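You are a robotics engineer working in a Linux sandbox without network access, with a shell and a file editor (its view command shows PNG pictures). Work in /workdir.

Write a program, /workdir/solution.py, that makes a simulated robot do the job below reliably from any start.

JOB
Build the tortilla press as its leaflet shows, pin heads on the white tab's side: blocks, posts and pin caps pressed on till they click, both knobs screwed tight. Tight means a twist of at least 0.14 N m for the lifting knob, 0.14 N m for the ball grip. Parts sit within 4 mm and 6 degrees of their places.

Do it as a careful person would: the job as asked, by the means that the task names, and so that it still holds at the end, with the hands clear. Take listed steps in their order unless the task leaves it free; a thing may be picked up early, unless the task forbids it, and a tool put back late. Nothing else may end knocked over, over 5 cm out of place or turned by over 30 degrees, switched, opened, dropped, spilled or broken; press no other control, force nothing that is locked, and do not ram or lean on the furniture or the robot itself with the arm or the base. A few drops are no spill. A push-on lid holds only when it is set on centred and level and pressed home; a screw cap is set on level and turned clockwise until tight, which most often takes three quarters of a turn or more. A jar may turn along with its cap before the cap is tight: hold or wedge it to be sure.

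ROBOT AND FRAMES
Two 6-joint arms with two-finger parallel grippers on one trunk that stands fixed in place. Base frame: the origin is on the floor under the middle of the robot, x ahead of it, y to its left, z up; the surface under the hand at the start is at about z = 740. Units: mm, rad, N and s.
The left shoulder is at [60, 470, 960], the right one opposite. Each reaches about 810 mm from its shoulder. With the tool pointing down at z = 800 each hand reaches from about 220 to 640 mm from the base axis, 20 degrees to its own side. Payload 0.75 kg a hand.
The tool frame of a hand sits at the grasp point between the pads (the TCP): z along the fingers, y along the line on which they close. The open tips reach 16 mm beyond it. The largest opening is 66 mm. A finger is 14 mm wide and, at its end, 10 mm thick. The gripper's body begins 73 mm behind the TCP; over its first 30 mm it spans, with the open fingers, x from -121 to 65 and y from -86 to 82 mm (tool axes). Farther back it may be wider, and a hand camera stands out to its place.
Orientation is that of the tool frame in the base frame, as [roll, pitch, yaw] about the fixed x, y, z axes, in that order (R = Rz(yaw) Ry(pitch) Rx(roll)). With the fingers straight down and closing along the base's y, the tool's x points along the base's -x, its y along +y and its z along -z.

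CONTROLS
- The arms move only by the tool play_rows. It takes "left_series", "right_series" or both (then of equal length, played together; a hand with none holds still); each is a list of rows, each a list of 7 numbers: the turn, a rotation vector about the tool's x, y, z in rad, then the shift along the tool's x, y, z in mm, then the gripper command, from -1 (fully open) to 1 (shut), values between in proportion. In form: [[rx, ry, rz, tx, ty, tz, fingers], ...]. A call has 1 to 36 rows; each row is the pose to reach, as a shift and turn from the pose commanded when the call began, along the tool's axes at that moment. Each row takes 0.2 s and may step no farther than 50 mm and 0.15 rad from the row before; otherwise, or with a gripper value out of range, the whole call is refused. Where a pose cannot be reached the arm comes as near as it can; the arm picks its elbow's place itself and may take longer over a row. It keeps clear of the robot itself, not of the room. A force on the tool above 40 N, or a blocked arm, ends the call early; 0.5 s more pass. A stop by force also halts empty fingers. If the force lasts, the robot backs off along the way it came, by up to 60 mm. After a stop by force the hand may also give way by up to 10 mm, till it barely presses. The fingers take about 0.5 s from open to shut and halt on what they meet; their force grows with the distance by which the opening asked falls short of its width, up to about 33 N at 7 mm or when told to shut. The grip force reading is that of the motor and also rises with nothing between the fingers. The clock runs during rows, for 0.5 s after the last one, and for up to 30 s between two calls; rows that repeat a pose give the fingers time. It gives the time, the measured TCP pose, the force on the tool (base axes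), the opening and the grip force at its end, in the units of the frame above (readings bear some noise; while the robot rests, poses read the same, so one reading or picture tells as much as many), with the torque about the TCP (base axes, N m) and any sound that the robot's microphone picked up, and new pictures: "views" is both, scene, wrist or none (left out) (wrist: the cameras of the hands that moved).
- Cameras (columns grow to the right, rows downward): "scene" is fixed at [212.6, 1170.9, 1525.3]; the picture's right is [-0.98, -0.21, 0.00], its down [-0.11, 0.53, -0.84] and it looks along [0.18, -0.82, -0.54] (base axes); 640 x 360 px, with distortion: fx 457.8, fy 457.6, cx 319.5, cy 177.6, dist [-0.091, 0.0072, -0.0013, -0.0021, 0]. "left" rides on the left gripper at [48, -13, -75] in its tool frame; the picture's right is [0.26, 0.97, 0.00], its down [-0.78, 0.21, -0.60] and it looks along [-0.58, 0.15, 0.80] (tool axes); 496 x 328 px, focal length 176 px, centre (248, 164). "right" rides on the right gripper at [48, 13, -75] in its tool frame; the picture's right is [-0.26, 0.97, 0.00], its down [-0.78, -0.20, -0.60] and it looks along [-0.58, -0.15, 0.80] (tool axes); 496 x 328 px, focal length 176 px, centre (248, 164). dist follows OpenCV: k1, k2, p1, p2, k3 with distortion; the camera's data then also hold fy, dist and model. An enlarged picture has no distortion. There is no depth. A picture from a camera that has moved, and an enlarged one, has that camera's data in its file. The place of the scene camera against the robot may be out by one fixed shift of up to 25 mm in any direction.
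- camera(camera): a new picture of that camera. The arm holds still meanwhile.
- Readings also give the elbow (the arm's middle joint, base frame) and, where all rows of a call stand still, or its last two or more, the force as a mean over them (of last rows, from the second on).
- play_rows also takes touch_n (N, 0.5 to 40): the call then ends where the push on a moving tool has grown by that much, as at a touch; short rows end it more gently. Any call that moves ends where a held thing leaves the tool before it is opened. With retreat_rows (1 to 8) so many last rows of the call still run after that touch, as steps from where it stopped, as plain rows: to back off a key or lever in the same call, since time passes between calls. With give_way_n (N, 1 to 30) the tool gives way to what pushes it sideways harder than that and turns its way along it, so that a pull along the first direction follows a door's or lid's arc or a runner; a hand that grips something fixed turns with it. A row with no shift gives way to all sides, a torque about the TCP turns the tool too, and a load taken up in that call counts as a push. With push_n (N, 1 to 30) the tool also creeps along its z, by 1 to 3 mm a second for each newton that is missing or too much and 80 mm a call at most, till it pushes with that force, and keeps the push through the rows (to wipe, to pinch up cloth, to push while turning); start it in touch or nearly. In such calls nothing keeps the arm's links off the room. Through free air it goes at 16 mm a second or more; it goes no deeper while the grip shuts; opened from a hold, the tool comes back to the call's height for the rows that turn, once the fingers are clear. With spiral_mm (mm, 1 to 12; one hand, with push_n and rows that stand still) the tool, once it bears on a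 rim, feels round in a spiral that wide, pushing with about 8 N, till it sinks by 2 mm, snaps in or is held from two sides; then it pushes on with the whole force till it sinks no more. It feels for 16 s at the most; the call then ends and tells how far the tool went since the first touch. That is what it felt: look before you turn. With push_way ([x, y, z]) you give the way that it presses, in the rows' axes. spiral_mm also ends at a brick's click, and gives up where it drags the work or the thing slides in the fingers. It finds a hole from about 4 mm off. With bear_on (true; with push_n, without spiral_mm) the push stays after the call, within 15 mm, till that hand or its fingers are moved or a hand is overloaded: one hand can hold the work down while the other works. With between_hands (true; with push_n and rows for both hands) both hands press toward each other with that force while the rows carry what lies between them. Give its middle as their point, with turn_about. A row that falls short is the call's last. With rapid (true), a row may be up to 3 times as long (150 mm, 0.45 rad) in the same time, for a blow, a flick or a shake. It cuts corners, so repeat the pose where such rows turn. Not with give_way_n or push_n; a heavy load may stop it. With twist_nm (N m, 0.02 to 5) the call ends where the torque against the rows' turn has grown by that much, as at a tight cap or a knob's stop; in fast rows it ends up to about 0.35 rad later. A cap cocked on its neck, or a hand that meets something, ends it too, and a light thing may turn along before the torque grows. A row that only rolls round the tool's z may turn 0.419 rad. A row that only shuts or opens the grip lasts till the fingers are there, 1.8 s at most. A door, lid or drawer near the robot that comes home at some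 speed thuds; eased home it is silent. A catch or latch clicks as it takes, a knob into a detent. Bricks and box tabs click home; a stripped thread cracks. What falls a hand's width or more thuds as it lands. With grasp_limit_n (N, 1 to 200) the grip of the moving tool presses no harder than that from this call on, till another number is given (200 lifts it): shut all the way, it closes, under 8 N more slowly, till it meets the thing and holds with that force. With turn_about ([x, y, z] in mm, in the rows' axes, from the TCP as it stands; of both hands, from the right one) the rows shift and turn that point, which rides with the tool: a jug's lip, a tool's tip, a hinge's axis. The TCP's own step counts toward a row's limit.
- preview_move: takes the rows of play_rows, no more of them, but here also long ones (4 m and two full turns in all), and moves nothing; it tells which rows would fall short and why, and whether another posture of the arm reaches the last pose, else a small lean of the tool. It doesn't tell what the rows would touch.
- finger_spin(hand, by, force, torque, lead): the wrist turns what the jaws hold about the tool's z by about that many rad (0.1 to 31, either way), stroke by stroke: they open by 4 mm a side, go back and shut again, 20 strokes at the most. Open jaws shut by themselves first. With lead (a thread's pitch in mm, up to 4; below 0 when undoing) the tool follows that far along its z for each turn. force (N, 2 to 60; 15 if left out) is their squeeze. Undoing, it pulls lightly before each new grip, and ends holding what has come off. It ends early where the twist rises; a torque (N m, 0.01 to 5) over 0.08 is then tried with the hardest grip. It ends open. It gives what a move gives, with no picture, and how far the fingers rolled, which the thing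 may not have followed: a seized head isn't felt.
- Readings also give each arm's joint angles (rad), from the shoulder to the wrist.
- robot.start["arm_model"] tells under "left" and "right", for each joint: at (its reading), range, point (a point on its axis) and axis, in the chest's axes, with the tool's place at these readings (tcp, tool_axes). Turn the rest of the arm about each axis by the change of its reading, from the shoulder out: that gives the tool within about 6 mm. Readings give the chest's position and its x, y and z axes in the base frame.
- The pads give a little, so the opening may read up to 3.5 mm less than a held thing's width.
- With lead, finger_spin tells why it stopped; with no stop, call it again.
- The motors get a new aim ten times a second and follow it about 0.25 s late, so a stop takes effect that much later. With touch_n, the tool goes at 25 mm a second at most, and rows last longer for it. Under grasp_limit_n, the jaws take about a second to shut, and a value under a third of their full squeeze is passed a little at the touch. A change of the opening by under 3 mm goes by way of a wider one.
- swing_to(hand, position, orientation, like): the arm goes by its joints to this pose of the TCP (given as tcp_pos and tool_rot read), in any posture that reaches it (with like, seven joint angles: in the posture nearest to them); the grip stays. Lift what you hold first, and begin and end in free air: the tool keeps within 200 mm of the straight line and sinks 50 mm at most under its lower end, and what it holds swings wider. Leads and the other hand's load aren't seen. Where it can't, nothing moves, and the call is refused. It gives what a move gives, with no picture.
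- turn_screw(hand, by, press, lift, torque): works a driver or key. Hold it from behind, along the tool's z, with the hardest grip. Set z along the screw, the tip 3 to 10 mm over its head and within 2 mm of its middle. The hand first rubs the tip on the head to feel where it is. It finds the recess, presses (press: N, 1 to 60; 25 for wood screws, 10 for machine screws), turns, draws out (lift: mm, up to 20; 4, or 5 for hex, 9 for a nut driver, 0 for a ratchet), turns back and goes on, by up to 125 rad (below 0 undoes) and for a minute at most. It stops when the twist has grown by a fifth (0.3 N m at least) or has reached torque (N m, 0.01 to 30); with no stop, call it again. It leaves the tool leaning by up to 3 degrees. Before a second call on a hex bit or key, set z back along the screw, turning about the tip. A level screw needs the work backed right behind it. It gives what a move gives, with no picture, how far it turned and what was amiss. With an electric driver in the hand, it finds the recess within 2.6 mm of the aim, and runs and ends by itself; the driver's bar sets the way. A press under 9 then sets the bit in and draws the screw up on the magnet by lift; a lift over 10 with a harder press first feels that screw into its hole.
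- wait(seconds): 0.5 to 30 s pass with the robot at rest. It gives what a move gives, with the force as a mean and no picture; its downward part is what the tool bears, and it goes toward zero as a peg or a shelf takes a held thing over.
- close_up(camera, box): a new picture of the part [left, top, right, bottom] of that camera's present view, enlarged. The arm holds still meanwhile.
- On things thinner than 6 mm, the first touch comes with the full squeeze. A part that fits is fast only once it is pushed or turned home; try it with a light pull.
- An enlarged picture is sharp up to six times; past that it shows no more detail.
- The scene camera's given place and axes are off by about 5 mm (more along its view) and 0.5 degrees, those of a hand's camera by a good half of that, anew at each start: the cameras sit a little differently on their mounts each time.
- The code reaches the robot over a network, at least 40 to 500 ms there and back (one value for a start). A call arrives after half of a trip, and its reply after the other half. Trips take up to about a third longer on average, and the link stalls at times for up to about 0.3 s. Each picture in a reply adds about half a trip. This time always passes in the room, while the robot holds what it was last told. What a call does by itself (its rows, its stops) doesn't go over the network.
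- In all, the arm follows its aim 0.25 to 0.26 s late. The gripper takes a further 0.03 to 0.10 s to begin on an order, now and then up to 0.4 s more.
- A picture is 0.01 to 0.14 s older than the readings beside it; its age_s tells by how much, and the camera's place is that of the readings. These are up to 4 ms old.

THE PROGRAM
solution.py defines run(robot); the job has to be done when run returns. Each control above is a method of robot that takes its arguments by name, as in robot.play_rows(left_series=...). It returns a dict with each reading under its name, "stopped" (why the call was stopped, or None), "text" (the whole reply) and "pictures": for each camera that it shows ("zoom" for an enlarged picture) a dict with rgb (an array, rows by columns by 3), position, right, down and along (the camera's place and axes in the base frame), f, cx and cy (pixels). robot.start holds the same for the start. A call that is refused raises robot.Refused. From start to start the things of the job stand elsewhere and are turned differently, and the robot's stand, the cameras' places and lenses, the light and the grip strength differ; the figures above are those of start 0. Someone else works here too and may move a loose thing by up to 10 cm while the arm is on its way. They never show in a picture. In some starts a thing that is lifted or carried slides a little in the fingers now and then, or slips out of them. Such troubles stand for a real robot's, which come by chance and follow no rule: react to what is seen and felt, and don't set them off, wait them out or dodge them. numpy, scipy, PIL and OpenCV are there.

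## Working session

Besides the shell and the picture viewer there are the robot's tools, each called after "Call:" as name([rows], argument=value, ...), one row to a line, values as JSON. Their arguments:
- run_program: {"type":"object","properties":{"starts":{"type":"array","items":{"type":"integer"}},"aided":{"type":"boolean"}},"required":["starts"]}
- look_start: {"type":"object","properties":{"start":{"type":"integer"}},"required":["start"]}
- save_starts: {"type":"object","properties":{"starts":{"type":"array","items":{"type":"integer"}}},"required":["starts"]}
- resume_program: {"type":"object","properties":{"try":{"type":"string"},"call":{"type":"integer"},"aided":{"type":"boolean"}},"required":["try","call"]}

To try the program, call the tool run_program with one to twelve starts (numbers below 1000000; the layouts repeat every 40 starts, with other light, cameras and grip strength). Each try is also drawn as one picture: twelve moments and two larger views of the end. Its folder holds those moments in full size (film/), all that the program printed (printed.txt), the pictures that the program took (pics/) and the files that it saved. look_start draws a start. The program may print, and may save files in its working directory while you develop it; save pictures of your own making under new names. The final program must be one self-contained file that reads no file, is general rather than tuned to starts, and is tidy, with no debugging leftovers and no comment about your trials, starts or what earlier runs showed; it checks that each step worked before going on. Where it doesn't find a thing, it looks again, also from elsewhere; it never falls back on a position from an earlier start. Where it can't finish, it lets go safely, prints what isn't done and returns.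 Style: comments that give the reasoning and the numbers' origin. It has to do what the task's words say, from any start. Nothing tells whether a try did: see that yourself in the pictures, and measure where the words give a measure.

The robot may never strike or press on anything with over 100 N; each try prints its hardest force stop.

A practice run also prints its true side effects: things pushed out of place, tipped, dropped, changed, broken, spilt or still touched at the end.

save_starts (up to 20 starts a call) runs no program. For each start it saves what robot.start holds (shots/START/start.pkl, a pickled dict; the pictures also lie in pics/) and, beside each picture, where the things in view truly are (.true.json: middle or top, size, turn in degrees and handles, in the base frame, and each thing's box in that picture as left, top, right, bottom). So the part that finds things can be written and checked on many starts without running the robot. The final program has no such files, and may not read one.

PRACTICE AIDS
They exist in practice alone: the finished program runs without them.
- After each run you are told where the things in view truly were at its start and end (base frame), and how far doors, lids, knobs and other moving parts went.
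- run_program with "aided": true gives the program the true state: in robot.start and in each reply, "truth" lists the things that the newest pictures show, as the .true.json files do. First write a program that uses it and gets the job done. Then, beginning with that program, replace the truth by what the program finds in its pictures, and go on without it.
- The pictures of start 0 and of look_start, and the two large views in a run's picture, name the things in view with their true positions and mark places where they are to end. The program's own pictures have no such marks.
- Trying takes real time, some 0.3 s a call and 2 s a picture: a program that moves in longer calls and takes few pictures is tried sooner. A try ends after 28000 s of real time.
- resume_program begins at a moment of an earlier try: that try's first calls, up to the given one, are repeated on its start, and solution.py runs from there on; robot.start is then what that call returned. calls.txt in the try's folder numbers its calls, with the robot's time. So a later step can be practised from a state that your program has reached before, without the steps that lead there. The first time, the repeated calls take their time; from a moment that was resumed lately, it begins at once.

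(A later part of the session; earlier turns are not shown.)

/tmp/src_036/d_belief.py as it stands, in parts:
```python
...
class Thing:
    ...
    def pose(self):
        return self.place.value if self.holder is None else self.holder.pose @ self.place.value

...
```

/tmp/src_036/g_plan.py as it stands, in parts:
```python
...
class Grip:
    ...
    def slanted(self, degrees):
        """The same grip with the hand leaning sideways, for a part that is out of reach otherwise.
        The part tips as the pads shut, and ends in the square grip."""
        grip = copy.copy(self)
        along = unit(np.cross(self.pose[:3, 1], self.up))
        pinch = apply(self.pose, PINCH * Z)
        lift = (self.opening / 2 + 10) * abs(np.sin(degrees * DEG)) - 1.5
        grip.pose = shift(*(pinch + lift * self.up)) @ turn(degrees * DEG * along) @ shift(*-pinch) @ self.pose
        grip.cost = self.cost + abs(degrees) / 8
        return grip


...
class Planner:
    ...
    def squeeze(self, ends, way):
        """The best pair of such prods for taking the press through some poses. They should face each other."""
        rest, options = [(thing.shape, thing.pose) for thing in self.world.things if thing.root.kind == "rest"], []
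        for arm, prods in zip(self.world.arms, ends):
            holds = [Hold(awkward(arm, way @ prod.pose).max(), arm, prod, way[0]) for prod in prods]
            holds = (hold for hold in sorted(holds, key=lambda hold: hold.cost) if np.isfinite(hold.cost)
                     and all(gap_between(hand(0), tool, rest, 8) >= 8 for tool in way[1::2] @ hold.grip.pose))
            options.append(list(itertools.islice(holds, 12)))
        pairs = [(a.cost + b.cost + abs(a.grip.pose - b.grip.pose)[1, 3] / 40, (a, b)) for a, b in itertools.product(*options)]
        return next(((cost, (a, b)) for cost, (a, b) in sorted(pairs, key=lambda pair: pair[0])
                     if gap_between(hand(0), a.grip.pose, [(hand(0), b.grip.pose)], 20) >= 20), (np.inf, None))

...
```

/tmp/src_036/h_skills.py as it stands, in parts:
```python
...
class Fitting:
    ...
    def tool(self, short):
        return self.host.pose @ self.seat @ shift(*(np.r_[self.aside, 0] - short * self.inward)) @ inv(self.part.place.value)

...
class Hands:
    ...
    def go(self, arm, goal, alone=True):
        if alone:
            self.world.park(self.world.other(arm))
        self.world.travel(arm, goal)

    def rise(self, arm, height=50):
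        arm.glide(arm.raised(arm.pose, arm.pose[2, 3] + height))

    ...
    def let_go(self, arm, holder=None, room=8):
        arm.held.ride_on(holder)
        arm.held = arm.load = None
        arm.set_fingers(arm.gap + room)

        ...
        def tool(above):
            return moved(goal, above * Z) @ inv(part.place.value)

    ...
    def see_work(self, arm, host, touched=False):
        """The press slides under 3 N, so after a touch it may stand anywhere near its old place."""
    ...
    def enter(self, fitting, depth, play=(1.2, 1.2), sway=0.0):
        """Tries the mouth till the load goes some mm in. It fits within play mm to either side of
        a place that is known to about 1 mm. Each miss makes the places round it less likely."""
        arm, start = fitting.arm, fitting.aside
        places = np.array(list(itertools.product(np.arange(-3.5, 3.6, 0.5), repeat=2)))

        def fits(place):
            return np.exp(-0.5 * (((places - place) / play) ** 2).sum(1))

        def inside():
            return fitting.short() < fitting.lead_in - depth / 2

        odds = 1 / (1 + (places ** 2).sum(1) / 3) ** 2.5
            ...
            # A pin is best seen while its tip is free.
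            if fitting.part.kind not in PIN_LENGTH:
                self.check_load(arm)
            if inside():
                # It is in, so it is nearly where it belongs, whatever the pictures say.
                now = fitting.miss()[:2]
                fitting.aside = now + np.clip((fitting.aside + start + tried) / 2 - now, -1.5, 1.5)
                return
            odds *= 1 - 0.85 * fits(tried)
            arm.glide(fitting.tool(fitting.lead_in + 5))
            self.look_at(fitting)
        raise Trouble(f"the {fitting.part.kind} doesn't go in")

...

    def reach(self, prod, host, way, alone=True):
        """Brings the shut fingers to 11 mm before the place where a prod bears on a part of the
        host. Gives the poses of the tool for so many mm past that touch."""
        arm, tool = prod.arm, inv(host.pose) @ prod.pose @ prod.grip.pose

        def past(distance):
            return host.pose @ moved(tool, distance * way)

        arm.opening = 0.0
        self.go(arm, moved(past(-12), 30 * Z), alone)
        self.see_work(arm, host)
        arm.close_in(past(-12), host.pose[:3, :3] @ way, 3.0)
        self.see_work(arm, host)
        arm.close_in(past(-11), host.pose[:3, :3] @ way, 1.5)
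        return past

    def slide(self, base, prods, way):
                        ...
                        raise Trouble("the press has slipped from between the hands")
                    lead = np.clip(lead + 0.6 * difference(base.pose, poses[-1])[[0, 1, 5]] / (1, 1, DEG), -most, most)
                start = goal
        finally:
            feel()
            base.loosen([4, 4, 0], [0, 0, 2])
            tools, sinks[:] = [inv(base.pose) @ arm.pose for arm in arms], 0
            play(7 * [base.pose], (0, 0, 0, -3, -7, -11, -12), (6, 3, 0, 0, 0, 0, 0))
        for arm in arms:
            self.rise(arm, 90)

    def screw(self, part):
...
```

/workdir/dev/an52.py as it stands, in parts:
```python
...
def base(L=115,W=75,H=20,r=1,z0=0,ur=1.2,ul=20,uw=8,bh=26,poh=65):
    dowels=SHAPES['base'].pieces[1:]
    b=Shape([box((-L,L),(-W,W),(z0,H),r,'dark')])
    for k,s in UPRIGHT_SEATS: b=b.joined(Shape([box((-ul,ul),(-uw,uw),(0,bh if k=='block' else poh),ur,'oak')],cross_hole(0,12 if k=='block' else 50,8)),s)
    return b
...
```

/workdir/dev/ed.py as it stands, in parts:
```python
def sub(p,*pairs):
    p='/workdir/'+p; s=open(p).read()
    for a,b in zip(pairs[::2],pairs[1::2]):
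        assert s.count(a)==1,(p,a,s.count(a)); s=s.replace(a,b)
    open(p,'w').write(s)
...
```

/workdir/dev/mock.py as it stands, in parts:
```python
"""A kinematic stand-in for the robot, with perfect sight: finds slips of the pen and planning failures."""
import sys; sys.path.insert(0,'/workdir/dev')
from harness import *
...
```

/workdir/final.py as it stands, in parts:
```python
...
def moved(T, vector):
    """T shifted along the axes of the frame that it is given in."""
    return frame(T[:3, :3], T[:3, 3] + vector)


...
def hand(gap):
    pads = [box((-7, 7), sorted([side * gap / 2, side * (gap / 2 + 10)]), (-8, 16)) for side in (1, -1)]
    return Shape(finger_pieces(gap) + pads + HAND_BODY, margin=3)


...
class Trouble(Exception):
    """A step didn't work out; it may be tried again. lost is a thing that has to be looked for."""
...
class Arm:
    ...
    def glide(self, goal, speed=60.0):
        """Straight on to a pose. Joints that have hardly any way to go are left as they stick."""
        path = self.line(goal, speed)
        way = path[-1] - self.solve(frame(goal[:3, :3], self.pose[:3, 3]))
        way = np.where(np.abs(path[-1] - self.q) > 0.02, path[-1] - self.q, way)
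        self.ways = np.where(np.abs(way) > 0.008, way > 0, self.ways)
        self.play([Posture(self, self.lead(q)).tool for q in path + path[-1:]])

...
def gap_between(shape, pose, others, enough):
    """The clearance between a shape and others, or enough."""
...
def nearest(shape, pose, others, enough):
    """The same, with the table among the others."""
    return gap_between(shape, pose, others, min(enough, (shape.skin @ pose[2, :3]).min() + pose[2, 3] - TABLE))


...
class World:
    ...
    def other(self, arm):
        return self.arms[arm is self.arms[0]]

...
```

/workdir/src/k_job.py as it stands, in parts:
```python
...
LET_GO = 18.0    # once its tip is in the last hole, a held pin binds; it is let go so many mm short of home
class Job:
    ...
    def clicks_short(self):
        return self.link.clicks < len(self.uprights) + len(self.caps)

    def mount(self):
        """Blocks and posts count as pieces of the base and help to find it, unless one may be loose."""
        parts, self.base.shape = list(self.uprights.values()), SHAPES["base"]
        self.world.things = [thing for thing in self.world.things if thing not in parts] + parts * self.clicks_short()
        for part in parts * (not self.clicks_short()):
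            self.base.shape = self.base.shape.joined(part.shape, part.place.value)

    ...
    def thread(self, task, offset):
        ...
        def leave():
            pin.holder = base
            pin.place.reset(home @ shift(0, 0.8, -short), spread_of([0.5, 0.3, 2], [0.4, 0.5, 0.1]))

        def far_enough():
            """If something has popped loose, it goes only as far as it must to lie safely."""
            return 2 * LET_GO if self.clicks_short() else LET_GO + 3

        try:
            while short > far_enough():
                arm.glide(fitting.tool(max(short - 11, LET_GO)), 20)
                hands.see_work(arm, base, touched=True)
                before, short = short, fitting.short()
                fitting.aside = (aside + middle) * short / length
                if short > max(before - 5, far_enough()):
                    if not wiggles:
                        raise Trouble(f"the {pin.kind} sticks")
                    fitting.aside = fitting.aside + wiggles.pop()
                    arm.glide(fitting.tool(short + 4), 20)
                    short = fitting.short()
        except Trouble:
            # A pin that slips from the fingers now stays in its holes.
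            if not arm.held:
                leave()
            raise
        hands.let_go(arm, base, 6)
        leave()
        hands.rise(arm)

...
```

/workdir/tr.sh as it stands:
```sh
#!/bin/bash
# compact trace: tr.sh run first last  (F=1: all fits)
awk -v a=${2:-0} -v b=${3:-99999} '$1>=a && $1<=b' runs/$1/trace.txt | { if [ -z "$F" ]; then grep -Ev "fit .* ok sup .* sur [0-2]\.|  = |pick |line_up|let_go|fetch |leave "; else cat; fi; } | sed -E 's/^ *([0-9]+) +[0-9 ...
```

View /workdir/v/a.png

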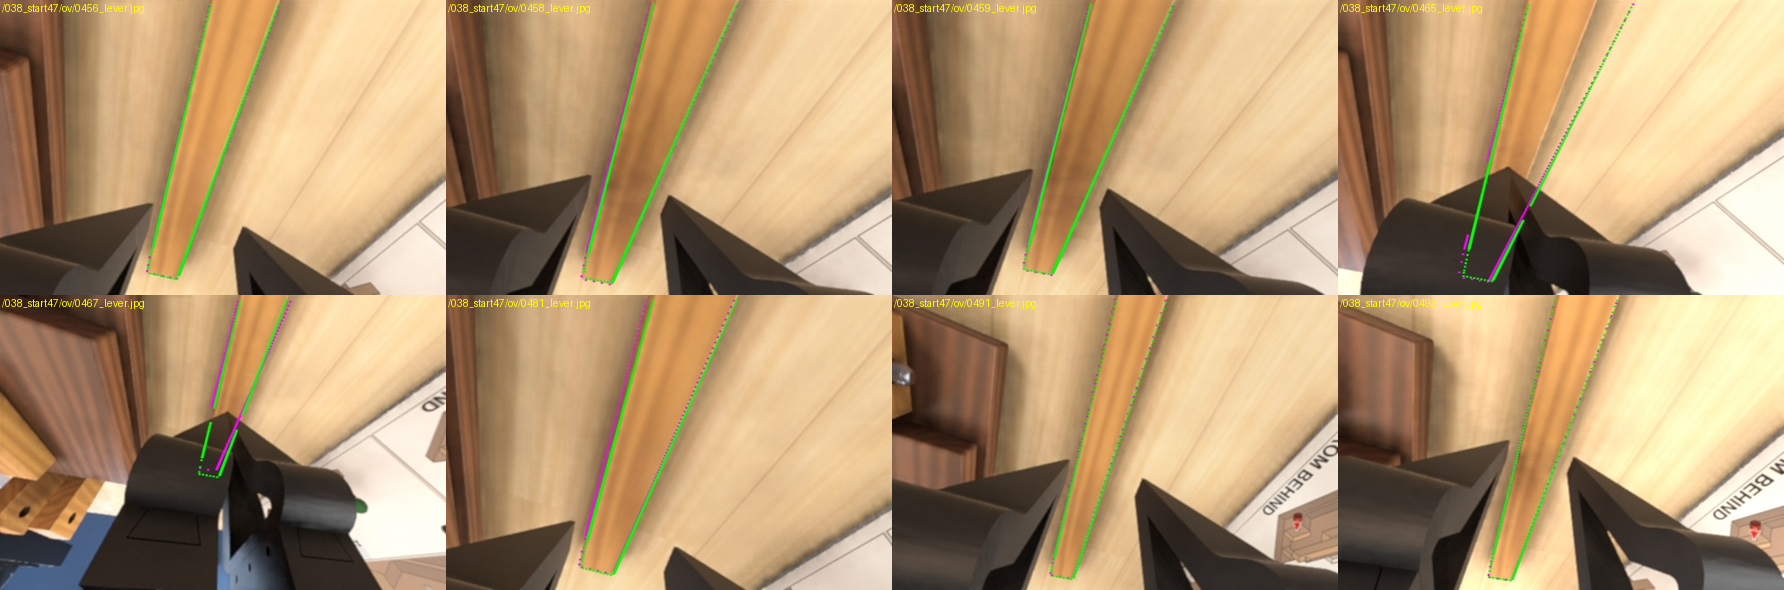

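```bash
cd /workdir; for r in runs/036_start* runs/038_start*; do echo ${r#runs/} $(awk '/step lever/{on=1} /grasp  lever/{g=1} /line_up/{on=0;g=0} on&&g' $r/trace.txt | grep -B1 -A3 'fingers .* 0 gap' | grep 'glide\|fingers\|fit' | head -4 | sed -E 's/^ *[0-9]+ +[0-9.]+ +//; s/ det .* d / /; s/ sd.*//; s/\]z\[[^]]*\]/]/; s/fit lever //; s/ +/ /g; s/glide left//; s/left//g' | tr '\n' '|') | cut -c1-250; done; sed -n 1,60p dev/harness.py | cut -c1-200 | grep -n 'moves\|pkl' ; grep -n 'moves' dev/harness.py | cut -c1-220
```

```text
036_start20 [554.4 134. 760.5] [ 2.9 -1.4 2.2] F [-9.6 5.6 3. ] |fingers 0 gap 19.1| [553. 134.9 787.9] [ 4.1 -1.5 4.4] F [ 1.8 -0.7 -5.8] |ok sup 0.92 sur 0.7 [ 0.2 0.2 -0.5] [ 0.3 -0. -0.4]|
036_start21 [515.3 109.6 760.8] [-0.6 -0.7 -0.7] F [-0.6 0.1 2.6] |fingers 0 gap 19.2| [514.9 110.7 789.9] [ 0.4 -1. -0.3] F [ 3.4 -3. -6. ] |ok sup 0.89 sur 0.8 [-0.2 -0.2 0.2] [-0.3 0.7 -0.1]|
036_start22 [507. 89. 761.] [ 0.7 -0.2 1. ] F [-2.8 2.1 2.9] |fingers 0 gap 19.1| [506.3 89.3 789.8] [ 2. -1. 3.7] F [ 1.7 -2. -6.5] |ok sup 0.87 sur 0.6 [0.4 0.1 0.3] [ 0.3 0.2 -0.1]|
036_start23 [547.3 90.2 761.1] [-1.3 0.4 -2.4] F [-6.1 4. 3.5] |fingers 0 gap 18.9| [550.1 89.6 793.6] [-0.1 -0.2 0.6] F [ 1.1 -1.2 -5.5] |ok sup 0.92 sur 0.6 [-0.1 -0.3 0.4] [-0.2 0.2 0.4]|
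036_start24 [559.3 44.2 761. ] [-0.6 0.6 -2.2] F [-6.5 4.5 2.9] |fingers 0 gap 19.2| [559.9 43.5 793.1] [-1.6 0.6 -0.2] F [ 3.9 -3.4 -6.7] |ok sup 0.89 sur 0.6 [ 0.1 -0.1 0.5] [0. 0. 0.1]|
036_start25 [542.6 197.9 759.5] [ 1. -1. 1.] F [-1.5 1.9 2.9] |fingers 0 gap 19.2| [541.3 199.2 787.6] [ 1.7 -2.2 2.9] F [ 0.8 -0.3 -6.5] |ok sup 0.90 sur 1.0 [ 0.5 0.1 -0.3] [ 0.4 0.1 -0.5]|
036_start26
036_start27 [576.3 146.8 763.2] [ 0.4 -0. -0.4] F [-2.5 1.6 3.1] |fingers 0 gap 19.2| [575.9 146.9 793.3] [ 0.6 -2.2 1. ] F [ 9. -5.6 -5.2] |ok sup 0.89 sur 1.4 [ 0.5 0.1 -2.7] [ 0.6 -0.8 0.3]|
036_start28 [595.1 313.7 759.9] [ 1.7 -1.5 0.7] F [-2.2 1.5 2.9] |fingers 0 gap 19.0| [593.8 315. 789.1] [ 2.1 -0.3 2. ] F [ 6.3 -1.8 -6. ] |ok sup 0.89 sur 1.7 [ 1.1 -0.2 0.8] [0.8 0.9 0.4]|
036_start29 [594. 182.8 760.6] [ 0.1 0.2 -1.2] F [-2.8 1.5 2.3] |fingers 0 gap 19.1| [593.8 182.7 790.9] [ 2.5 -1.7 3.4] F [ 1.5 -0.6 -6. ] |ok sup 0.78 sur 0.8 [ 0.2 -0.4 -0.2] [-0. 0.1 0.4]|
038_start41 [397.5 107.7 804.1] [ 0.4 0.4 -0.3] F [ 0.7 -1.7 3. ] |fingers 0 gap 29.8|fingers 39.8 gap 40.0| [395.6 108.1 850.8] [ 0.2 -0.6 1.4] F [ 2.1 -1.9 -5.2] |
038_start44 [578.4 175. 760.7] [ 2.2 -0.4 1.3] F [-4.2 1.9 3.4] |fingers 0 gap 19.1| [576.3 175.4 789.1] [ 0.6 -1. 1.7] F [ 7.6 -4. -6.7] |ok sup 0.88 sur 0.5 [ 0.3 0.1 -0.1] [ 0.3 -0.4 0. ]|
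038_start46 [523. 78.9 760.9] [ 3.6 -2.4 2.7] F [-12.8 9.8 2.6] |fingers 0 gap 18.9| [520.8 80.2 788.6] [ 0.6 -0.9 0.7] F [10.7 -8. -7.4] |ok sup 0.80 sur 1.2 [0.6 0.4 0.3] [ 0.2 -0.2 -0.8]|
038_start47 [560.9 145.4 760.1] [-0.4 -0.7 -0.7] F [ 0. -1. 3.1] |fingers 0 gap 19.0| [560.6 146.2 789.2] [ 1.8 -0.4 2.4] F [ 4.9 -2.7 -5.6] |FAIL sup 0.21 sur 4.3 [0.4 0.8 0.5] [1.6 1.1 1.3]|
038_start48 [571.7 114.9 761.1] [ 0.7 -0.3 0.4] F [-10.9 5.5 4.2] |fingers 0 gap 18.8| [572.2 115. 790.8] [-0.4 -0.3 -0.4] F [15.1 -7.9 -6.8] |ok sup 0.79 sur 1.5 [ 0.1 -0.3 1.3] [-0.7 -1.5 -0.3]|
038_start49 [582.2 75.3 768.6] [ 1.4 -1. 2.1] F [-6. 4.5 3.7] |fingers 0 gap 22.4|!! Trouble('the fingers missed the lever') |#### TROUBLE Trouble('the fingers missed the lever') grasp:101 < pick:113 < fetch:166 < bring:206 < lever:265|
038_start50 [593.6 86.1 768. ] [ 2. -1.8 2.6] F [-7. 5.7 4.8] |fingers 0 gap 19.7| [593.5 85.9 799. ] [ 0.8 -0.1 3.6] F [ 6.4 -4.9 -5.9] |ok sup 0.89 sur 3.8 [-1.2 -0.8 -6.5] [-0.3 0.4 -0. ]|
038_start52
038_start55 [479.5 123.9 760.5] [ 0.6 -0.8 1.2] F [-2.7 2. 3. ] |fingers 0 gap 19.1| [479. 124.6 788.9] [ 1.6 -2. 2.6] F [ 5. -2.4 -6.8] |ok sup 0.85 sur 1.6 [-0.7 -0.1 0.5] [-1.1 -0.4 -0. ]|
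038_start65 [543.8 278.5 762.8] [-0.5 -1.5 -1.2] F [ 0.4 -0.4 4. ] |fingers 0 gap 19.2| [543.8 280.1 793.3] [ 2.7 -2.2 1.5] F [ 1.9 0.6 -6.2] |ok sup 0.78 sur 2.5 [ 3. 0.2 -0.7] [ 1.5 -1. 0.3]|
038_start66 [465.1 132.3 763.2] [ 1.4 -0.2 -0.2] F [-1.2 1.1 3.1] |fingers 0 gap 19.2| [463.3 133. 792.7] [ 1. -0.2 0.6] F [ 6.9 -6.7 -5.6] |ok sup 0.87 sur 1.5 [-0.9 0.2 -3.5] [-0.1 -2.1 -0.3]|
038_start98 [583.9 255.2 759.5] [ 1.5 -1.3 2.9] F [-9.9 4.2 2.9] |fingers 0 gap 19.1| [582.4 256.7 786.4] [ 2.1 -0.7 2.5] F [ 6.9 -2.5 -5.6] |ok sup 0.81 sur 1.9 [0.8 0.2 1. ] [1. 2.4 0.2]|
115:    pickle.dump(S.fits,open('fits.pkl','wb')); pickle.dump(getattr(S,'moves',[]),open('moves.pkl','wb')); print('calls',S.n,'clock',S.clock,'real',round(time.time()-S.t0),'cpu',round(time.process_time()))
139:    S.moves=[]; play=P.Arm.play
142:        S.moves.append(dict(n=S.n,side=self.side,q0=q0,q=self.q,cmd=c,load=self.load and self.load.kind,ok=r,opt=k,F=self.force,strain=self.strain,by=sys._getframe(1).f_code.co_name)); return r
150:    def lplay(self,moves,**k):
151:        r=lp(self,moves,**k); by=[x.name for x in traceback.extract_stack()]
152:        if len(moves)>1: log('both',[(a.side,a.force,a.pose[:3,3].round(1)) for a in moves],*[off(a.fitting) for a in moves if a.held])
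154:            a=next(iter(moves)); log('roll q6',round(a.q[5],3),'cmd',round(a.angles(a.command)[5],3),'twist',round(a.twist,2),'gap',a.gap,'z',a.pose[2,3].round(1),'F',a.force)
```

```bash
cd /workdir; for x in 038_start44 038_start46 038_start47 036_start28 038_start48; do echo == $x; grep -B5 'TROUBLE.*\(plate\|base\|rest\|knob\) is not where' runs/$x/trace.txt | grep 'fit\|TROUBLE' | sed -E 's/ sd.*//; s/ +/ /g' | cut -c1-170; done; cat src/i_find.py
```

```text
== 038_start44
 218 282.4 fit plate ok sup 0.85 sur 1.5 det 0.86 n 339 d [-1.2 -0.7 -0.4] [-0.4 -0. -0.2]
 220 284.8 fit plate FAIL sup 0.06 sur 2.0 det 0.04 n 340 d [0.1 0. 1.8] [ 0. 0. -0.]
 221 284.8 fit plate FAIL sup 0.20 sur 3.0 det 0.14 n 351 d [-1.5 -6.4 2. ] [ 0. -0. 0.9]
 221 284.8 #### TROUBLE Trouble('the plate is not where it was') spot:67 < come_down:86 < straddle:93 < grasp:98 < pick:113 < fetch:166 < bring:206 < plate:253
== 038_start46
 210 325.0 fit plate FAIL sup 0.09 sur 2.1 det 0.10 n 337 d [-0.7 -2.3 -1.1] [-0.2 -0. -0.1]
 211 325.0 fit plate FAIL sup 0.11 sur 2.7 det 0.17 n 337 d [-2.2 -5.7 1.8] [ 0.3 0.3 -4.1]
 211 325.0 #### TROUBLE Trouble('the plate is not where it was') spot:67 < come_down:81 < straddle:93 < grasp:98 < pick:113 < fetch:166 < bring:206 < plate:253
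== 038_start47
 204 304.7 fit plate FAIL sup 0.13 sur 1.4 det 0.14 n 339 d [0.6 0.5 0.8] [ 0.2 -0. 0.3]
 205 304.7 fit plate FAIL sup 0.16 sur 4.4 det 0.16 n 328 d [13.8 1.4 -0.5] [ 0.1 -0.5 0.5]
 205 304.7 #### TROUBLE Trouble('the plate is not where it was') spot:67 < come_down:81 < straddle:93 < grasp:98 < pick:113 < fetch:166 < bring:206 < plate:253
== 036_start28
 251 335.2 fit knob FAIL sup 0.02 sur 1.7 det 0.04 n 201 d [-0.3 1.6 -0.7] [-0. 0. -0.]
 252 335.2 fit knob FAIL sup 0.05 sur 1.3 det 0.09 n 202 d [ 3. 3. -0.] [-0. -0. -0.1]
 252 335.2 #### TROUBLE Trouble('the knob is not where it was') spot:67 < come_down:81 < straddle:93 < grasp:98 < pick:113 < fetch:166 < bring:206 < knob:380
 593 958.0 fit base FAIL sup 0.34 sur 1.1 det 0.39 n 376 d [-2.5 2.5 -0.6] [-0.1 0. 1.1]
 594 958.0 fit base FAIL sup 0.36 sur 1.8 det 0.42 n 360 d [-1.3 1.4 1.4] [-0.1 -0.4 0.5]
 595 958.0 fit base FAIL sup 0.39 sur 0.8 det 0.43 n 306 d [-2.2 2.8 -0.4] [-0.1 -0.1 1.2]
 595 958.0 #### TROUBLE Trouble('the base is not where it was') see_work:226 < review:114 < slide_press:431 < cap:444
 610 978.2 fit rest FAIL sup 0.12 sur 3.9 det 0.15 n 192 d [-0.6 -4.1 1. ] [-0.4 0.2 0.3]
 611 978.2 fit rest FAIL sup 0.14 sur 1.0 det 0.16 n 176 d [ 0.1 -4.5 0.7] [-0. 0. 0.5]
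 612 978.2 fit rest FAIL sup 0.16 sur 0.4 det 0.18 n 162 d [-0. -4.8 0.2] [-0. 0. 0.3]
 612 978.2 #### TROUBLE Trouble('the rest is not where it was') see_work:226 < come_down:80 < straddle:93 < grasp:98 < pick:113 < fetch:166 < cap:448
== 038_start48
 327 505.6 fit base FAIL sup 0.57 sur 1.9 det 0.44 n 168 d [-0.7 1.6 -1. ] [-0. -0. -0.8]
 328 505.6 fit base FAIL sup 0.56 sur 0.5 det 0.42 n 160 d [-0.5 1.3 0.2] [ 0. -0. -0.8]
 329 505.6 fit base FAIL sup 0.56 sur 0.4 det 0.42 n 139 d [-0.7 1.3 0.2] [-0. -0. -0.9]
 329 505.6 #### TROUBLE Trouble('the base is not where it was') see_work:226 < thread:323 < pin:295
 419 652.5 fit base FAIL sup 0.56 sur 1.2 det 0.43 n 168 d [ 0.1 1.3 -0.3] [ 0. -0. -0.6]
 420 652.5 fit base FAIL sup 0.57 sur 0.8 det 0.45 n 158 d [0.3 1.2 0.6] [ 0.1 -0. -0.5]
 421 652.5 fit base FAIL sup 0.57 sur 0.4 det 0.45 n 137 d [-0.1 1.4 0.2] [-0. -0. -0.8]
 421 652.5 #### TROUBLE Trouble('the base is not where it was') see_work:226 < thread:323 < pin:295
# ----------------------------------------------------------------------------------------------
# Finding things anywhere on the table
# ----------------------------------------------------------------------------------------------
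# The kit, from large to small: what is found hides its colours from the search for the next.
KIT = ["base", "plate", "disc", "rest", "lever", "post", "post", "block", "block", "ball", "knob"]
# The rest has a groove for each pin and a hollow for each cap.
ON_REST = [("long pin", (-51, -33, 18)), ("short pin", (-17, -33, 18)), ("cap", (17, -7.5, 17)), ("cap", (51, -7.5, 17))]
# Where the cameras are aimed, from the table's corner. A picture shows a band of about 250 x 600 mm.
STATIONS = [(100, 140), (320, 140), (320, 360), (320, 630), (100, 630), (135, 360)]


class Ground:
    """The colours that a camera sees, drawn as a map of the table's plane with 1 mm to a cell.
    Beyond it lie the floor and the neighbouring kit."""
    SIZE = (532, 788)

    def __init__(self, arm, pictures):
        self.eye, self.corner = arm.eye[:3, 3], arm.corner.copy()
        cells = np.stack(np.mgrid[:self.SIZE[0], :self.SIZE[1]], -1) + self.corner
        seen = apply(inv(arm.eye), np.dstack([cells, np.full(self.SIZE, TABLE)]))
        self.open, self.looks = np.zeros(self.SIZE, bool), {look: np.zeros(self.SIZE, np.float32) for look in LOOKS}
        for picture in pictures:
            pixels = picture.project(seen)
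            inside = picture.inside(pixels) & (seen[..., 2] > 0)
            self.open |= inside
            for look, image in self.looks.items():
                image[inside] = picture.sample(picture.looks(look), pixels)[inside]
        # The fingers are grown by 4 mm, since their shape is only known well near the tips.
        coarse = apply(arm.mount.value, seen[::4, ::4].reshape(-1, 3))
        hidden = Shape(finger_pieces(arm.gap), margin=4).hides(coarse, arm.mount.value[:3, 3])
        self.open &= ~np.kron(hidden.reshape(seen[::4, ::4].shape[:2]), np.ones((4, 4), bool))

    def shadows(self, shape, pose):
        """The outline of each piece on the map (as column, row) and its colour, the lowest first."""
        found = []
        for piece in shape.pieces:
            corners = apply(pose, piece.corners)
            flat = self.eye + (corners - self.eye) * (self.eye[2] - TABLE) / (self.eye[2] - corners[:, 2:])
            outline = cv2.convexHull(np.float32(flat[:, :2] - self.corner))[:, 0, ::-1]
            found.append((corners[:, 2].max(), outline, piece.radius, piece.colour or "steel"))
        return [entry[1:] for entry in sorted(found, key=lambda entry: entry[0])]

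    def evidence(self, look, things):
        """From -1 to 1: how far each cell speaks for a new piece of that look. A part may have
        fallen onto the press, so that only takes away its own colours."""
        taken = np.uint8(~self.open)
        for thing in things:
            for outline, _, colour in self.shadows(thing.shape, thing.pose):
                if thing.root.kind != "base" or set(LOOKS[colour]) & set(LOOKS[look]) or look == "wood":
                    cv2.fillConvexPoly(taken, np.int32(outline), 1)
        return (2 * self.looks[look] - 1) * (cv2.dilate(taken, np.ones((7, 7))) == 0)

    def stands(self, cell, lay, shape, things):
        """Where a thing stands whose middle shows at a cell: on the press's plate or deck, or on the table."""
        middle, sight = apply(lay, shape.middle), np.r_[cell + self.corner, TABLE] - self.eye
        for level in (FEET + DECK + 20, FEET + DECK, 0):
            point = self.eye + sight * (middle[2] + level - self.eye[2]) / sight[2]
            under = np.array([[*point[:2], TABLE + level - 3]])
            if not level or shape.reach < 120 and any(thing.shape.distance(apply(inv(thing.pose), under)) < 0 for thing in things
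                                                      if thing.kind in ("base", "plate")):
                return point - middle

    def proposals(self, shape, lays, period, things):
        """Places where a shape covers its own colours and has others round it, the best first, each
        with the poses that suit it. The outline is tried in all turns round the thickest patches of
        its colour. The score is 1.5 at best; a part that is half hidden still gets 0.55."""
        cell = int(np.clip(shape.reach / 20, 1, 4))
        half, slack = int((1.6 * shape.reach + 8) / cell), int((0.4 * shape.reach + 10) / cell)
        main, maps = shape.pieces[0].colour or "steel", {}
        for look in {piece.colour or "steel" for piece in shape.pieces}:
            small = cv2.resize(self.evidence(look, things), None, fx=1 / cell, fy=1 / cell, interpolation=cv2.INTER_AREA)
            maps[look] = np.pad(small, half + slack)
        heat = cv2.GaussianBlur(np.maximum(maps[main], 0), (0, 0), 0.4 * shape.reach / cell)
        heat, found = np.ascontiguousarray(heat[half + slack:-half - slack, half + slack:-half - slack]), []
        for _ in range(6):
            row, column = np.unravel_index(np.argmax(heat), heat.shape)
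            if heat[row, column] < 0.04:
                break
            cv2.circle(heat, (int(column), int(row)), int(1.5 * slack), 0, -1)
            seed, size = cell * np.array([row, column]), 2 * (half + slack) + 1
            for lay in lays:
                place, tries = self.stands(seed, lay, shape, things), []
                upright = abs(lay[2, 2]) > 0.9
                for yaw in np.arange(0, period if upright else 2 * np.pi, min(10 / shape.reach, 0.3)):
                    pose = moved(turn(yaw * Z) @ lay, place)
                    score = sum(cv2.matchTemplate(maps[look][row:row + size, column:column + size], weights, cv2.TM_CCORR)
                                for look, weights in self.template(shape, pose, seed, cell, half, main).items())
                    best = np.unravel_index(np.argmax(score), score.shape)
                    scale = 1 - (apply(pose, shape.middle)[2] - TABLE) / (self.eye[2] - TABLE)
                    tries.append((score[best], moved(pose, np.r_[scale * cell * (np.array(best) - slack), 0])))
                found += [entry for entry in tries if entry[0] > 0.55]
        places = []
        for _, pose in sorted(found, key=lambda entry: -entry[0]):
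            poses = next((poses for poses in places
                          if np.linalg.norm(apply(pose, shape.middle) - apply(poses[0], shape.middle)) < shape.reach / 2), None)
            if poses is None:
                places.append([pose])
            elif all(np.linalg.norm(rotvec(inv(other) @ pose)) > (0.5 if period <= np.pi else 1.0) for other in poses):
                poses.append(pose)
        return places

    def template(self, shape, pose, seed, cell, half, main):
        """Weights by look: they add up to 1 inside the outline, and to -0.5 in a band round it."""
        labels, looks = np.zeros((2 * half + 1,) * 2, np.uint8), [None, main]
        for outline, radius, colour in self.shadows(shape, pose):
            looks += [colour] * (colour not in looks)
            outline = np.int32(16 * ((outline - seed[::-1]) / cell + half))
            cv2.fillConvexPoly(labels, outline, looks.index(colour), shift=4)
        band = (cv2.dilate(labels, np.ones((2 * (5 // cell) + 3,) * 2)) > 0) & (labels == 0)
        weights = {look: np.float32((labels == k) / np.count_nonzero(labels)) for k, look in enumerate(looks) if k}
        weights[main] -= np.float32(band / (2 * band.sum()))
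        return weights


class Finder:
    def __init__(self, world):
        self.world = world
        self.missing = [Thing(world.belief, kind, np.eye(4), np.eye(6)) for kind in KIT]
        self.riders = [Thing(world.belief, kind, shift(*place) @ ACROSS, spread_of([0.7, 0.7, 1.5], [1.5, 1, 0.1]))
                       for kind, place in ON_REST]
        for part in self.riders:
            part.holder = self.missing[KIT.index("rest")]
        self.base, self.hints = self.missing[0], {}
        # The arms that have seen their own fingers, and whether both have seen the base.
        self.ready, self.agreed = [], False

    def survey(self):
        """The base is large and its edges are straight, so it tells each camera how it is tilted.
        That comes first; then the table's edges can be measured, and the small parts placed."""
        world, (left, right) = self.world, self.world.arms
        for y in (130, 280, -20):
            if self.base in self.missing and world.overlook((390, y, TABLE), 330, [left]):
                self.get_ready(left)
                self.find_corner(left)
                self.scan(left, [self.base])
        if self.base in self.missing:
            raise Trouble("the base can't be found")
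        if right not in self.ready:
            self.find_corner(left)
            self.scan(left, self.missing)
        if not self.agreed:
            near_end = np.r_[world.corner + (110, 170), TABLE]
            self.take_bearings(right, [near_end + share * (self.base.middle - near_end) for share in (0.5, 1, 0)])
            self.agreed = True
        # A picture may end before the table does, or dark parts may hide its edge. Both put the corner
        # too far in, so the camera follows it outwards till it stays put.
        for _ in range(4):
            corner = world.corner.copy()
            if world.overlook((*corner + (90, 170), TABLE), 330, [right]):
                world.see(right, self.base)
                self.scan(right, self.missing)
                self.find_corner(right)
                world.corner[0] = min(world.corner[0], corner[0])
            if (corner - world.corner).max() < 25:
                break
        self.search()

    def take_bearings(self, arm, targets):
        """A camera's first look at the base may be 40 mm off, where the grain and the wrong row of dowels
        give it a support of up to 0.7. So the search starts from all round, and only a full fit counts."""
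        world, base = self.world, self.base
        for target in targets:
            if world.overlook(target, 330, [arm]):
                self.get_ready(arm)
                guesses = [(moved(base.pose, step), world.expect(arm, base)[2]) for step in (0 * X, *ring(25, 6)[1:])]
                _, fit = world.best_of(arm, base, base.shape, world.frame_up(arm, base), guesses)
                if fit.support > 0.76 and fit.details > 0.5 and world.see(arm, base, start=arm.eye @ fit.pose):
                    return
        raise Trouble(f"the {arm.side} camera doesn't find the base", lost=base)

    def get_ready(self, arm):
        if arm not in self.ready:
            arm.tint = table_tint(arm.shoot().rgb)
            self.world.find_fingers(arm)
            self.ready.append(arm)

    def find_corner(self, arm):
        """The table's corner is where the quarter plane begins that holds most of the table's colour
        and least of others. The parts hide much of the table, so other colours count for less."""
        picture, cells = arm.shoot(), np.stack(np.mgrid[560:120:-3, 400:-420:-3], -1)
        seen = apply(inv(arm.eye), np.dstack([cells, np.full(cells.shape[:2], TABLE)]))
        pixels = picture.project(seen)
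        votes = (picture.sample(picture.looks("table"), pixels) - 0.25) * picture.inside(pixels) * (seen[..., 2] > 0)
        votes *= picture.sample(picture.looks("black"), pixels) < 0.5
        best = np.argmax(votes.cumsum(0).cumsum(1))
        self.world.corner[:] = cells.reshape(-1, 2)[best]

    def lose(self, thing):
        """A thing is not where it was; it takes along what rides on it."""
        thing.ride_on(None)
        self.riders += [part for part in self.world.things if part.root is thing and part is not thing]
        self.world.things = [other for other in self.world.things if other.root is not thing]
        self.missing.append(thing)
        self.hints[thing], thing.strayed = thing.middle, True

    def search(self, fallen=False):
        """Looks for all that is missing: where it was last or nearly seen, then all over the table,
        then from other sides, and at last for parts that lie askew."""
        world = self.world
        for count, (heading, step) in enumerate([(0, 0), (50, 45), (-50, -45)]):
            places = [(self.hints[thing][:2], 260, heading + more)
                      for thing in self.missing if thing in self.hints for more in (0, 90)]
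            places += [(world.corner + station + (step / 2, step), 330, heading) for station in STATIONS]
            for place, distance, turned in places:
                arm = self.missing and world.overlook((*place, TABLE), distance, world.arms, turned)
                if arm:
                    self.scan(arm, self.missing, fallen or count > 0, count > 1)
        if self.missing:
            raise Trouble("can't find the " + ", ".join(thing.kind for thing in self.missing))

    def outfit(self, thing):
        """A thing's shape with all that rides on it."""
        shape = thing.shape
        for part in self.riders:
            if part.root is thing:
                shape = shape.joined(part.shape, inv(thing.pose) @ part.pose)
        return shape

    def scan(self, arm, things, fallen=False, leaning=False):
        """Looks for some things from where the hand is."""
        pictures = [arm.enlarge(np.array([left * arm.lens.width, 0]), 0.5) for left in (0, 0.25, 0.5)] if things else []
        ground, failed = None, set()
        for thing in list(things):
            if thing.kind in failed:
                continue
            # Each find tells more of where the camera is, so the map is drawn anew.
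            ground, shape = ground or Ground(arm, pictures), self.outfit(thing)
            period = 0.01 if thing.kind in ROUND else np.pi if thing.kind in UPRIGHTS else 2 * np.pi
            places = ground.proposals(shape, LAYS[thing.kind][:None if fallen else 1], period, self.world.things)
            if any(self.confirm(arm, thing, shape, poses[:6 if fallen else 3], leaning) for poses in places[:3]):
                ground = None
            else:
                failed.add(thing.kind)

    def confirm(self, arm, thing, shape, poses, leaning):
        """Takes a close look at one place, where a thing may lie in any of these poses. Colours
        hardly tell one end from the other, so its dowels, stud or tab have to. A plain box needs
        more support, since the floor's boards and the leaflet's lines give it some."""
        # Plate and lever may lie askew on the base, so the base is told by its own edges.
        riders = [part for part in self.riders if part.root is thing]
        shape, hiding = (thing.shape, riders) if thing is self.base else (shape, [])
        world, guesses, middle = self.world, [], shift(*shape.middle)

        def put(pose, shifts):
            thing.place.reset(pose, 0 * np.eye(6))
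            thing.loosen([shifts, shifts, 6 if leaning else 0.5], [10, 10, 6] if leaning else [0.3, 0.3, 5])

        for pose in poses:
            put(pose, 4)
            guesses.append((pose, world.expect(arm, thing)[2]))
        tipped = [k for k, pose in enumerate(poses) if not lies_well(thing.kind, pose)]
        k, fit = world.best_of(arm, thing, shape, arm.shoot(apply(poses[0], shape.corners), 14), guesses, hiding, tipped)
        plain, pose = thing.kind in UPRIGHTS, arm.eye @ fit.pose
        # The leaflet, which stands 450 mm from the table's edge, has pictures of the parts.
        inward = apply(pose, shape.middle)[:2] - world.corner
        if fit.support < least_support(thing) or inward.min() < 3 or inward[0] > 450:
            return False
        self.hints[thing] = apply(pose, shape.pieces[0].middle)
        if fit.support < 0.68 if plain else fit.details < 0.35 and thing.kind not in ROUND:
            return False
        # It lies flat on what it lies on; what the picture says otherwise is an error of the arm.
        step = difference(poses[k] @ middle, pose @ middle)
        level = frame(rot(step[5] * Z) @ poses[k][:3, :3], apply(poses[k], shape.middle) + step[:3] * [1, 1, 0])
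        put(level @ inv(middle), 15)
        world.things += [thing] + riders
        if not world.see(arm, thing, start=pose):
            del world.things[-1 - len(riders):]
            return False
        self.missing.remove(thing)
        self.riders = [part for part in self.riders if part not in riders]
        return True
```

```bash
cd /workdir; grep -n 'def cheat' -A22 dev/harness.py | cut -c1-220; W=260 ./tr.sh 036_start28 569 612 | sed -E 's/array//g; s/np.float64//g' | grep -v 'close_in\|withdraw'
```

```text
101:def cheat(J,start):
102-    """things from the saved truth of this start"""
103-    import json
104-    d={}; w,F=J.world,J.finder
105-    for c in ('scene','left','right'):
106-        for t in json.load(open(f'/workdir/shots/{start}/pics/000_{c}.true.json'))['things']: d[t['name'],tuple(t['centre'])]=t
107-    d.update(S.truth)
108-    for t in d.values():
109-        if t['name'] in NAMES and NAMES[t['name']] in P.KIT:
110-            kind,T=true_pose(t); thing=next(x for x in F.missing if x.kind==kind); F.missing.remove(thing); w.things.append(thing)
111-            thing.place.reset(T,P.carried(P.spread_of([2,2,.4],[.2,.2,2]),P.frame(T[:3,:3])))
112-    w.things+=F.riders; F.riders=[]; assert not F.missing,[x.kind for x in F.missing]
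113-def start_no(): return int(os.getcwd().rsplit('start',1)[1].split('_')[0])
114-def finish():
115-    pickle.dump(S.fits,open('fits.pkl','wb')); pickle.dump(getattr(S,'moves',[]),open('moves.pkl','wb')); print('calls',S.n,'clock',S.clock,'real',round(time.time()-S.t0),'cpu',round(time.process_time()))
116-def checkpoint(obj,name=''):
117-    w=S.world; r=w.link.robot; rep=w.link.reply; w.link.robot=None; w.link.reply=None
118-    pickle.dump(obj,open(f'ck_{S.n}.pkl','wb')); w.link.robot=r; w.link.reply=rep; log('== checkpoint',S.n,name)
119-def restore(robot,run,n):
120-    obj=pickle.load(open(f'/workdir/runs/{run}/ck_{n}.pkl','rb')); w=S.world=getattr(obj,'world',obj)
121-    w.link.robot=Proxy(robot); w.link.reply=robot.start; S.n=n; return obj
122-def snap(arm,name,points=None,margin=30):
123-    p=arm.shoot(points,margin); os.makedirs('ov',exist_ok=True); cv2.imwrite(f'ov/{S.n:04d}_{name}.jpg',p.rgb[...,::-1]); return p
569 glide left [595.8 284.8 827.1] left [-0.7 -0.1 -1] F [4.4 -0.1 -5.2] 
570 SLIDE to [370.7 50] -87.8 via [375.7 160] [('left',([-127.,-58.,22]),([0.,0.,-1]),(0.1)),('right',([129.,-58.,23]),([-0.47,0 ,-0.88]),(0.7))]
570 reach Hold base8 [1 0 0] alone=True
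570 travel left [317.5 406.8 794.4]
575 reach Hold base8 [-1 -0 -0] alone=False
575 travel right [328.3 126.8 795.5]
581 both [('left',([-8.3,11.4,5]),([319.5,393.3,764.7])),('right',([-2.5,-18.8,2]),([328.8,138.9,768]))]
582 both [('left',([-8.1,16.9,-0.3]),([321.5,357.3,766.2])),('right',([9.1,7.7,-6.3]),([325 ,103 ,764.5]))]
583 both [('left',([-8.9,18.1,-0.9]),([317.7,318.9,766.1])),('right',([9.3,4.1,-6.2]),([327.6,64.3,764.2]))]
584 both [('left',([-9.3,18.2,-1.2]),([314.4,279.9,766.3])),('right',([9.8,3.6,-5.3]),([327 ,28 ,765.8]))]
585 both [('left',([-9.6,20.4,-0.4]),([312.2,245 ,766.2])),('right',([9.2,1 ,-5.7]),([323.5,-6.8,766]))]
586 both [('left',([-10 ,22.9,-0.3]),([311.2,208.7,766.1])),('right',([8.5,-1.8,-3.9]),([320 ,-43 ,766.3]))]
587 both [('left',([-8.9,23.9,-1.2]),([310.1,172.4,766.3])),('right',([9.1,-2.5,-4.2]),([317.6,-79.5,766.4]))]
588 both [('left',([6.1,-6.6,-4.4]),([310.8,184.4,767.7])),('right',([5.5,5.2,-5.4]),([317.6,-92.1,764.9]))]
589 glide left [310.8 184.4 857.7] left [-0.8 -0.3 -2.1] F [-0.5 -0.2 -5.3] 
590 glide right [317.6 -92.3 855.2] left [-1.4 0.8 0.9] F [1.1 1.5 -5] 
590 review 
590 overlook [371.79 49.77 814.52] 240 (left right)
590 travel right [330 -440 1010]
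591 travel left [367.3 63.2 974.1]
593 fit base FAIL sup 0.34 sur 1.1 det 0.39 n 376 d [-2.5 2.5 -0.6] [-0.1 0 1.1]
594 fit base FAIL sup 0.36 sur 1.8 det 0.42 n 360 d [-1.3 1.4 1.4] [-0.1 -0.4 0.5]
595 fit base FAIL sup 0.39 sur 0.8 det 0.43 n 306 d [-2.2 2.8 -0.4] [-0.1 -0.1 1.2]
595 !! Trouble('the base is not where it was') 
595 !! Trouble('the base is not where it was') 
595 #### TROUBLE Trouble('the base is not where it was') see_work:226 < review:114 < slide_press:431 < cap:444
595 recover 
595 look_again base8
595 overlook [371.79 49.77 784.52] 272.08 (left right) 0
595 travel left [360 63.2 975.3]
597 fit base FAIL sup 0.39 sur 1.0 det 0.45 n 316 d [-3.1 3 -1.6] [0.2 0.2 1.4]
597 lose base8
597 search fallen=True
597 overlook (371.79 49.77 740.00) 260 (left right) 0
597 travel left [362.8 63.2 919]
602 fit base best 0/2 sup 0.93 sur 0.9 det 0.90 n 359 d [2.5 2.2 -0.1] [0.2 0 -0.9]
603 FOUND base [381.3 55.2 784.4] [381.4 55.2 742] yaw -82.5
603 review 
603 overlook [381.29 55.15 814.39] 240 (left right)
603 travel left [376.7 68.6 973.9]
607 gap_at_head left long pin19
608 reviewed plate hole [-1.3 -1] tail [-1.3 -0.7] lever hole [-1.6 0.5] tail [-1.6 -2.4] base [381.3 55.4] -82.5
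608 #### step cap
608 straighten plate 3.50
608 straighten lever 4.50
608 slide_press (Capping Placing)
608 slide base8 (Capping Placing)
608 plan cap22 8.0 left width 15 slant 3.8/36 > 2.4/34 [624.4 427.9 748] False cpu 0.9
608 plan cap22 8.0 left width 15 slant 3.8/36 > 2.4/34 [624.4 427.9 748] False cpu 0.8
608 grasp cap22 Hold
608 travel left [523.8 -8.9 828.2]
610 fit rest FAIL sup 0.12 sur 3.9 det 0.15 n 192 d [-0.6 -4.1 1] [-0.4 0.2 0.3]
611 fit rest FAIL sup 0.14 sur 1.0 det 0.16 n 176 d [0.1 -4.5 0.7] [-0 0 0.5]
612 fit rest FAIL sup 0.16 sur 0.4 det 0.18 n 162 d [-0 -4.8 0.2] [-0 0 0.3]
612 !! Trouble('the rest is not where it was') 
612 #### TROUBLE Trouble('the rest is not where it was') see_work:226 < come_down:80 < straddle:93 < grasp:98 < pick:113 < fetch:166 < cap:448
612 recover 
```

```bash
cd /workdir; cp -r src /tmp/src_038; cat > /tmp/e1.py <<'EOF'
import sys; sys.path.insert(0,'/workdir/dev')
from ed import *
sub('src/i_find.py','''        # The leaflet, which stands 450 mm from the table's edge, has pictures of the parts.
''','''        # The leaflet has pictures of the parts. It stands behind them, about 500 mm from the table's edge.
''')
sub('src/i_find.py','inward[0] > 450','inward[0] > 510')
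# porch
sub('src/h_skills.py','''    def reach(self, prod, host, way, alone=True):
''','''    def porch(self, tool, way):
        """A place above and before a pose of the shut fingers, with 14 mm to spare on the way straight up
        from it. Till it has had a look, a hand can be 10 mm off, and the lever's tail overhangs the base."""
        obstacles = self.world.obstacles()
        return max((moved(tool, 30 * Z - back * way) for back in (0, 7, 14)),
                   key=lambda place: min(gap_between(hand(0), moved(place, lift * Z), obstacles, 14) for lift in range(0, 70, 15)))

    def reach(self, prod, host, way, alone=True):
''')
sub('src/h_skills.py','''        self.go(arm, moved(past(-12), 30 * Z), alone)
''','''        self.go(arm, self.porch(past(-12), host.pose[:3, :3] @ way), alone)
''')
sub('src/h_skills.py','''        for arm in arms:
            self.rise(arm, 90)
''','''            for arm, inward in zip(arms, inwards):
                arm.glide(self.porch(arm.pose, base.pose[:3, :3] @ inward))
                self.rise(arm, 60)
''')
# pop at first touch
sub('src/h_skills.py','''        arm, start = fitting.arm, fitting.aside
        places''','''        arm, start, clicks = fitting.arm, fitting.aside, self.world.link.clicks
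        places''')
sub('src/h_skills.py','''            odds *= 1 - 0.85 * fits(tried)
''','''            if self.world.link.clicks < clicks and fitting.part.kind in PIN_LENGTH:
                raise Trouble(f"the {fitting.part.kind} has missed its hole and popped a block or post loose")
            odds *= 1 - 0.85 * fits(tried)
''')
sub('src/k_job.py','''        def far_enough():
            """If something has popped loose, it goes only as far as it must to lie safely."""
            return 2 * LET_GO if self.clicks_short() else LET_GO + 3

        try:
            while short > far_enough():
                arm.glide(fitting.tool(max(short - 11, LET_GO)), 20)
                hands.see_work(arm, base, touched=True)
                before, short = short, fitting.short()
                fitting.aside = (aside + middle) * short / length
                if short > max(before - 5, far_enough()):
''','''        def goal():
            """If something has popped loose, the tip stays 3 mm short of the last hole, or it might push it over."""
            return 29.0 if self.clicks_short() else LET_GO

        try:
            while short > goal() + 3:
                arm.glide(fitting.tool(max(short - 11, goal())), 20)
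                self.mount()
                hands.see_work(arm, base, touched=True)
                before, short = short, fitting.short()
                fitting.aside = (aside + middle) * short / length
                if short > max(before - 5, goal() + 3):
''')
sub('src/k_job.py','''        hands.let_go(arm, base, 6)
        leave()
''','''        # A finger that brushed the head on its way up would lift a loose post off its dowels.
        obstacles = self.world.obstacles(arm, [pin])
        hands.let_go(arm, base, next((room for room in (18, 12) if nearest(hand(17 + room), arm.pose, obstacles, 3) >= 3), 6))
        leave()
''')
sub('src/g_plan.py','''        """The best pair of such prods for taking the press through some poses. They should face each other."""''',
'''        """The best pair of such prods for taking the press through some poses. They should face each
        other: on a slant, the fingers slip along the faces and into the posts."""''')
sub('src/g_plan.py','''a.cost + b.cost + abs(a.grip.pose - b.grip.pose)[1, 3] / 40''','''a.cost + b.cost + ((a.grip.pose - b.grip.pose)[1, 3] / 42) ** 2''')
sub('src/g_plan.py','''grip.cost = self.cost + abs(degrees) / 8''','''grip.cost = self.cost + (degrees / 10) ** 2''')
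EOF
python3 /tmp/e1.py; cat src/d_belief.py | sed -n 60,109p; cat dev/ed.py
```

```text
    """One (pose, rates) pair as seen from another."""
    pose = inv(outer[0]) @ inner[0]
    return pose, inner[1] - carry(pose) @ outer[1]


ROOM = (np.eye(4), np.zeros((6, Belief.SIZE)))


class Thing:
    """A part. It rides on its holder: an arm, another part, or nothing."""

    def __init__(self, belief, kind, pose, spread):
        self.kind, self.holder, self.place = kind, None, Offset(belief, pose, spread)
        self.turned = 0.0   # how far it has been screwed on, at the most
        self.strayed = False   # whether it has had to be looked for anew

    def shape(self):
        return SHAPES[self.kind]

    @property
    def pose(self):
        return self.place.value if self.holder is None else self.holder.pose @ self.place.value

    @property
    def root(self):
        return self.holder.root if isinstance(self.holder, Thing) else self

    @property
    def middle(self):
        return apply(self.pose, self.shape.middle)

    def known(self):
        return self.place.upon(*(ROOM if self.holder is None else self.holder.known()))

    def ride_on(self, holder):
        self.place.follow(*relative(ROOM if holder is None else holder.known(), self.known()))
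        self.holder = holder

    @contextlib.contextmanager
    def supposed_at(self, place):
        believed, self.place.value = self.place.value, place
        try:
            yield
        finally:
            self.place.value = believed

    def loosen(self, shifts, degrees):
        """It may have moved by so much, about its middle and along the room's axes."""
        self.place.loosen(carried(spread_of(shifts, degrees), inv(shift(*self.middle)) @ self.pose))
def sub(p,*pairs):
    p='/workdir/'+p; s=open(p).read()
    for a,b in zip(pairs[::2],pairs[1::2]):
        assert s.count(a)==1,(p,a,s.count(a)); s=s.replace(a,b)
    open(p,'w').write(s)
def cut(p,a,b,new):
    p='/workdir/'+p; s=open(p).read(); i=s.index(a); j=s.index(b,i+1) if b else len(s); open(p,'w').write(s[:i]+new+s[j:])
```

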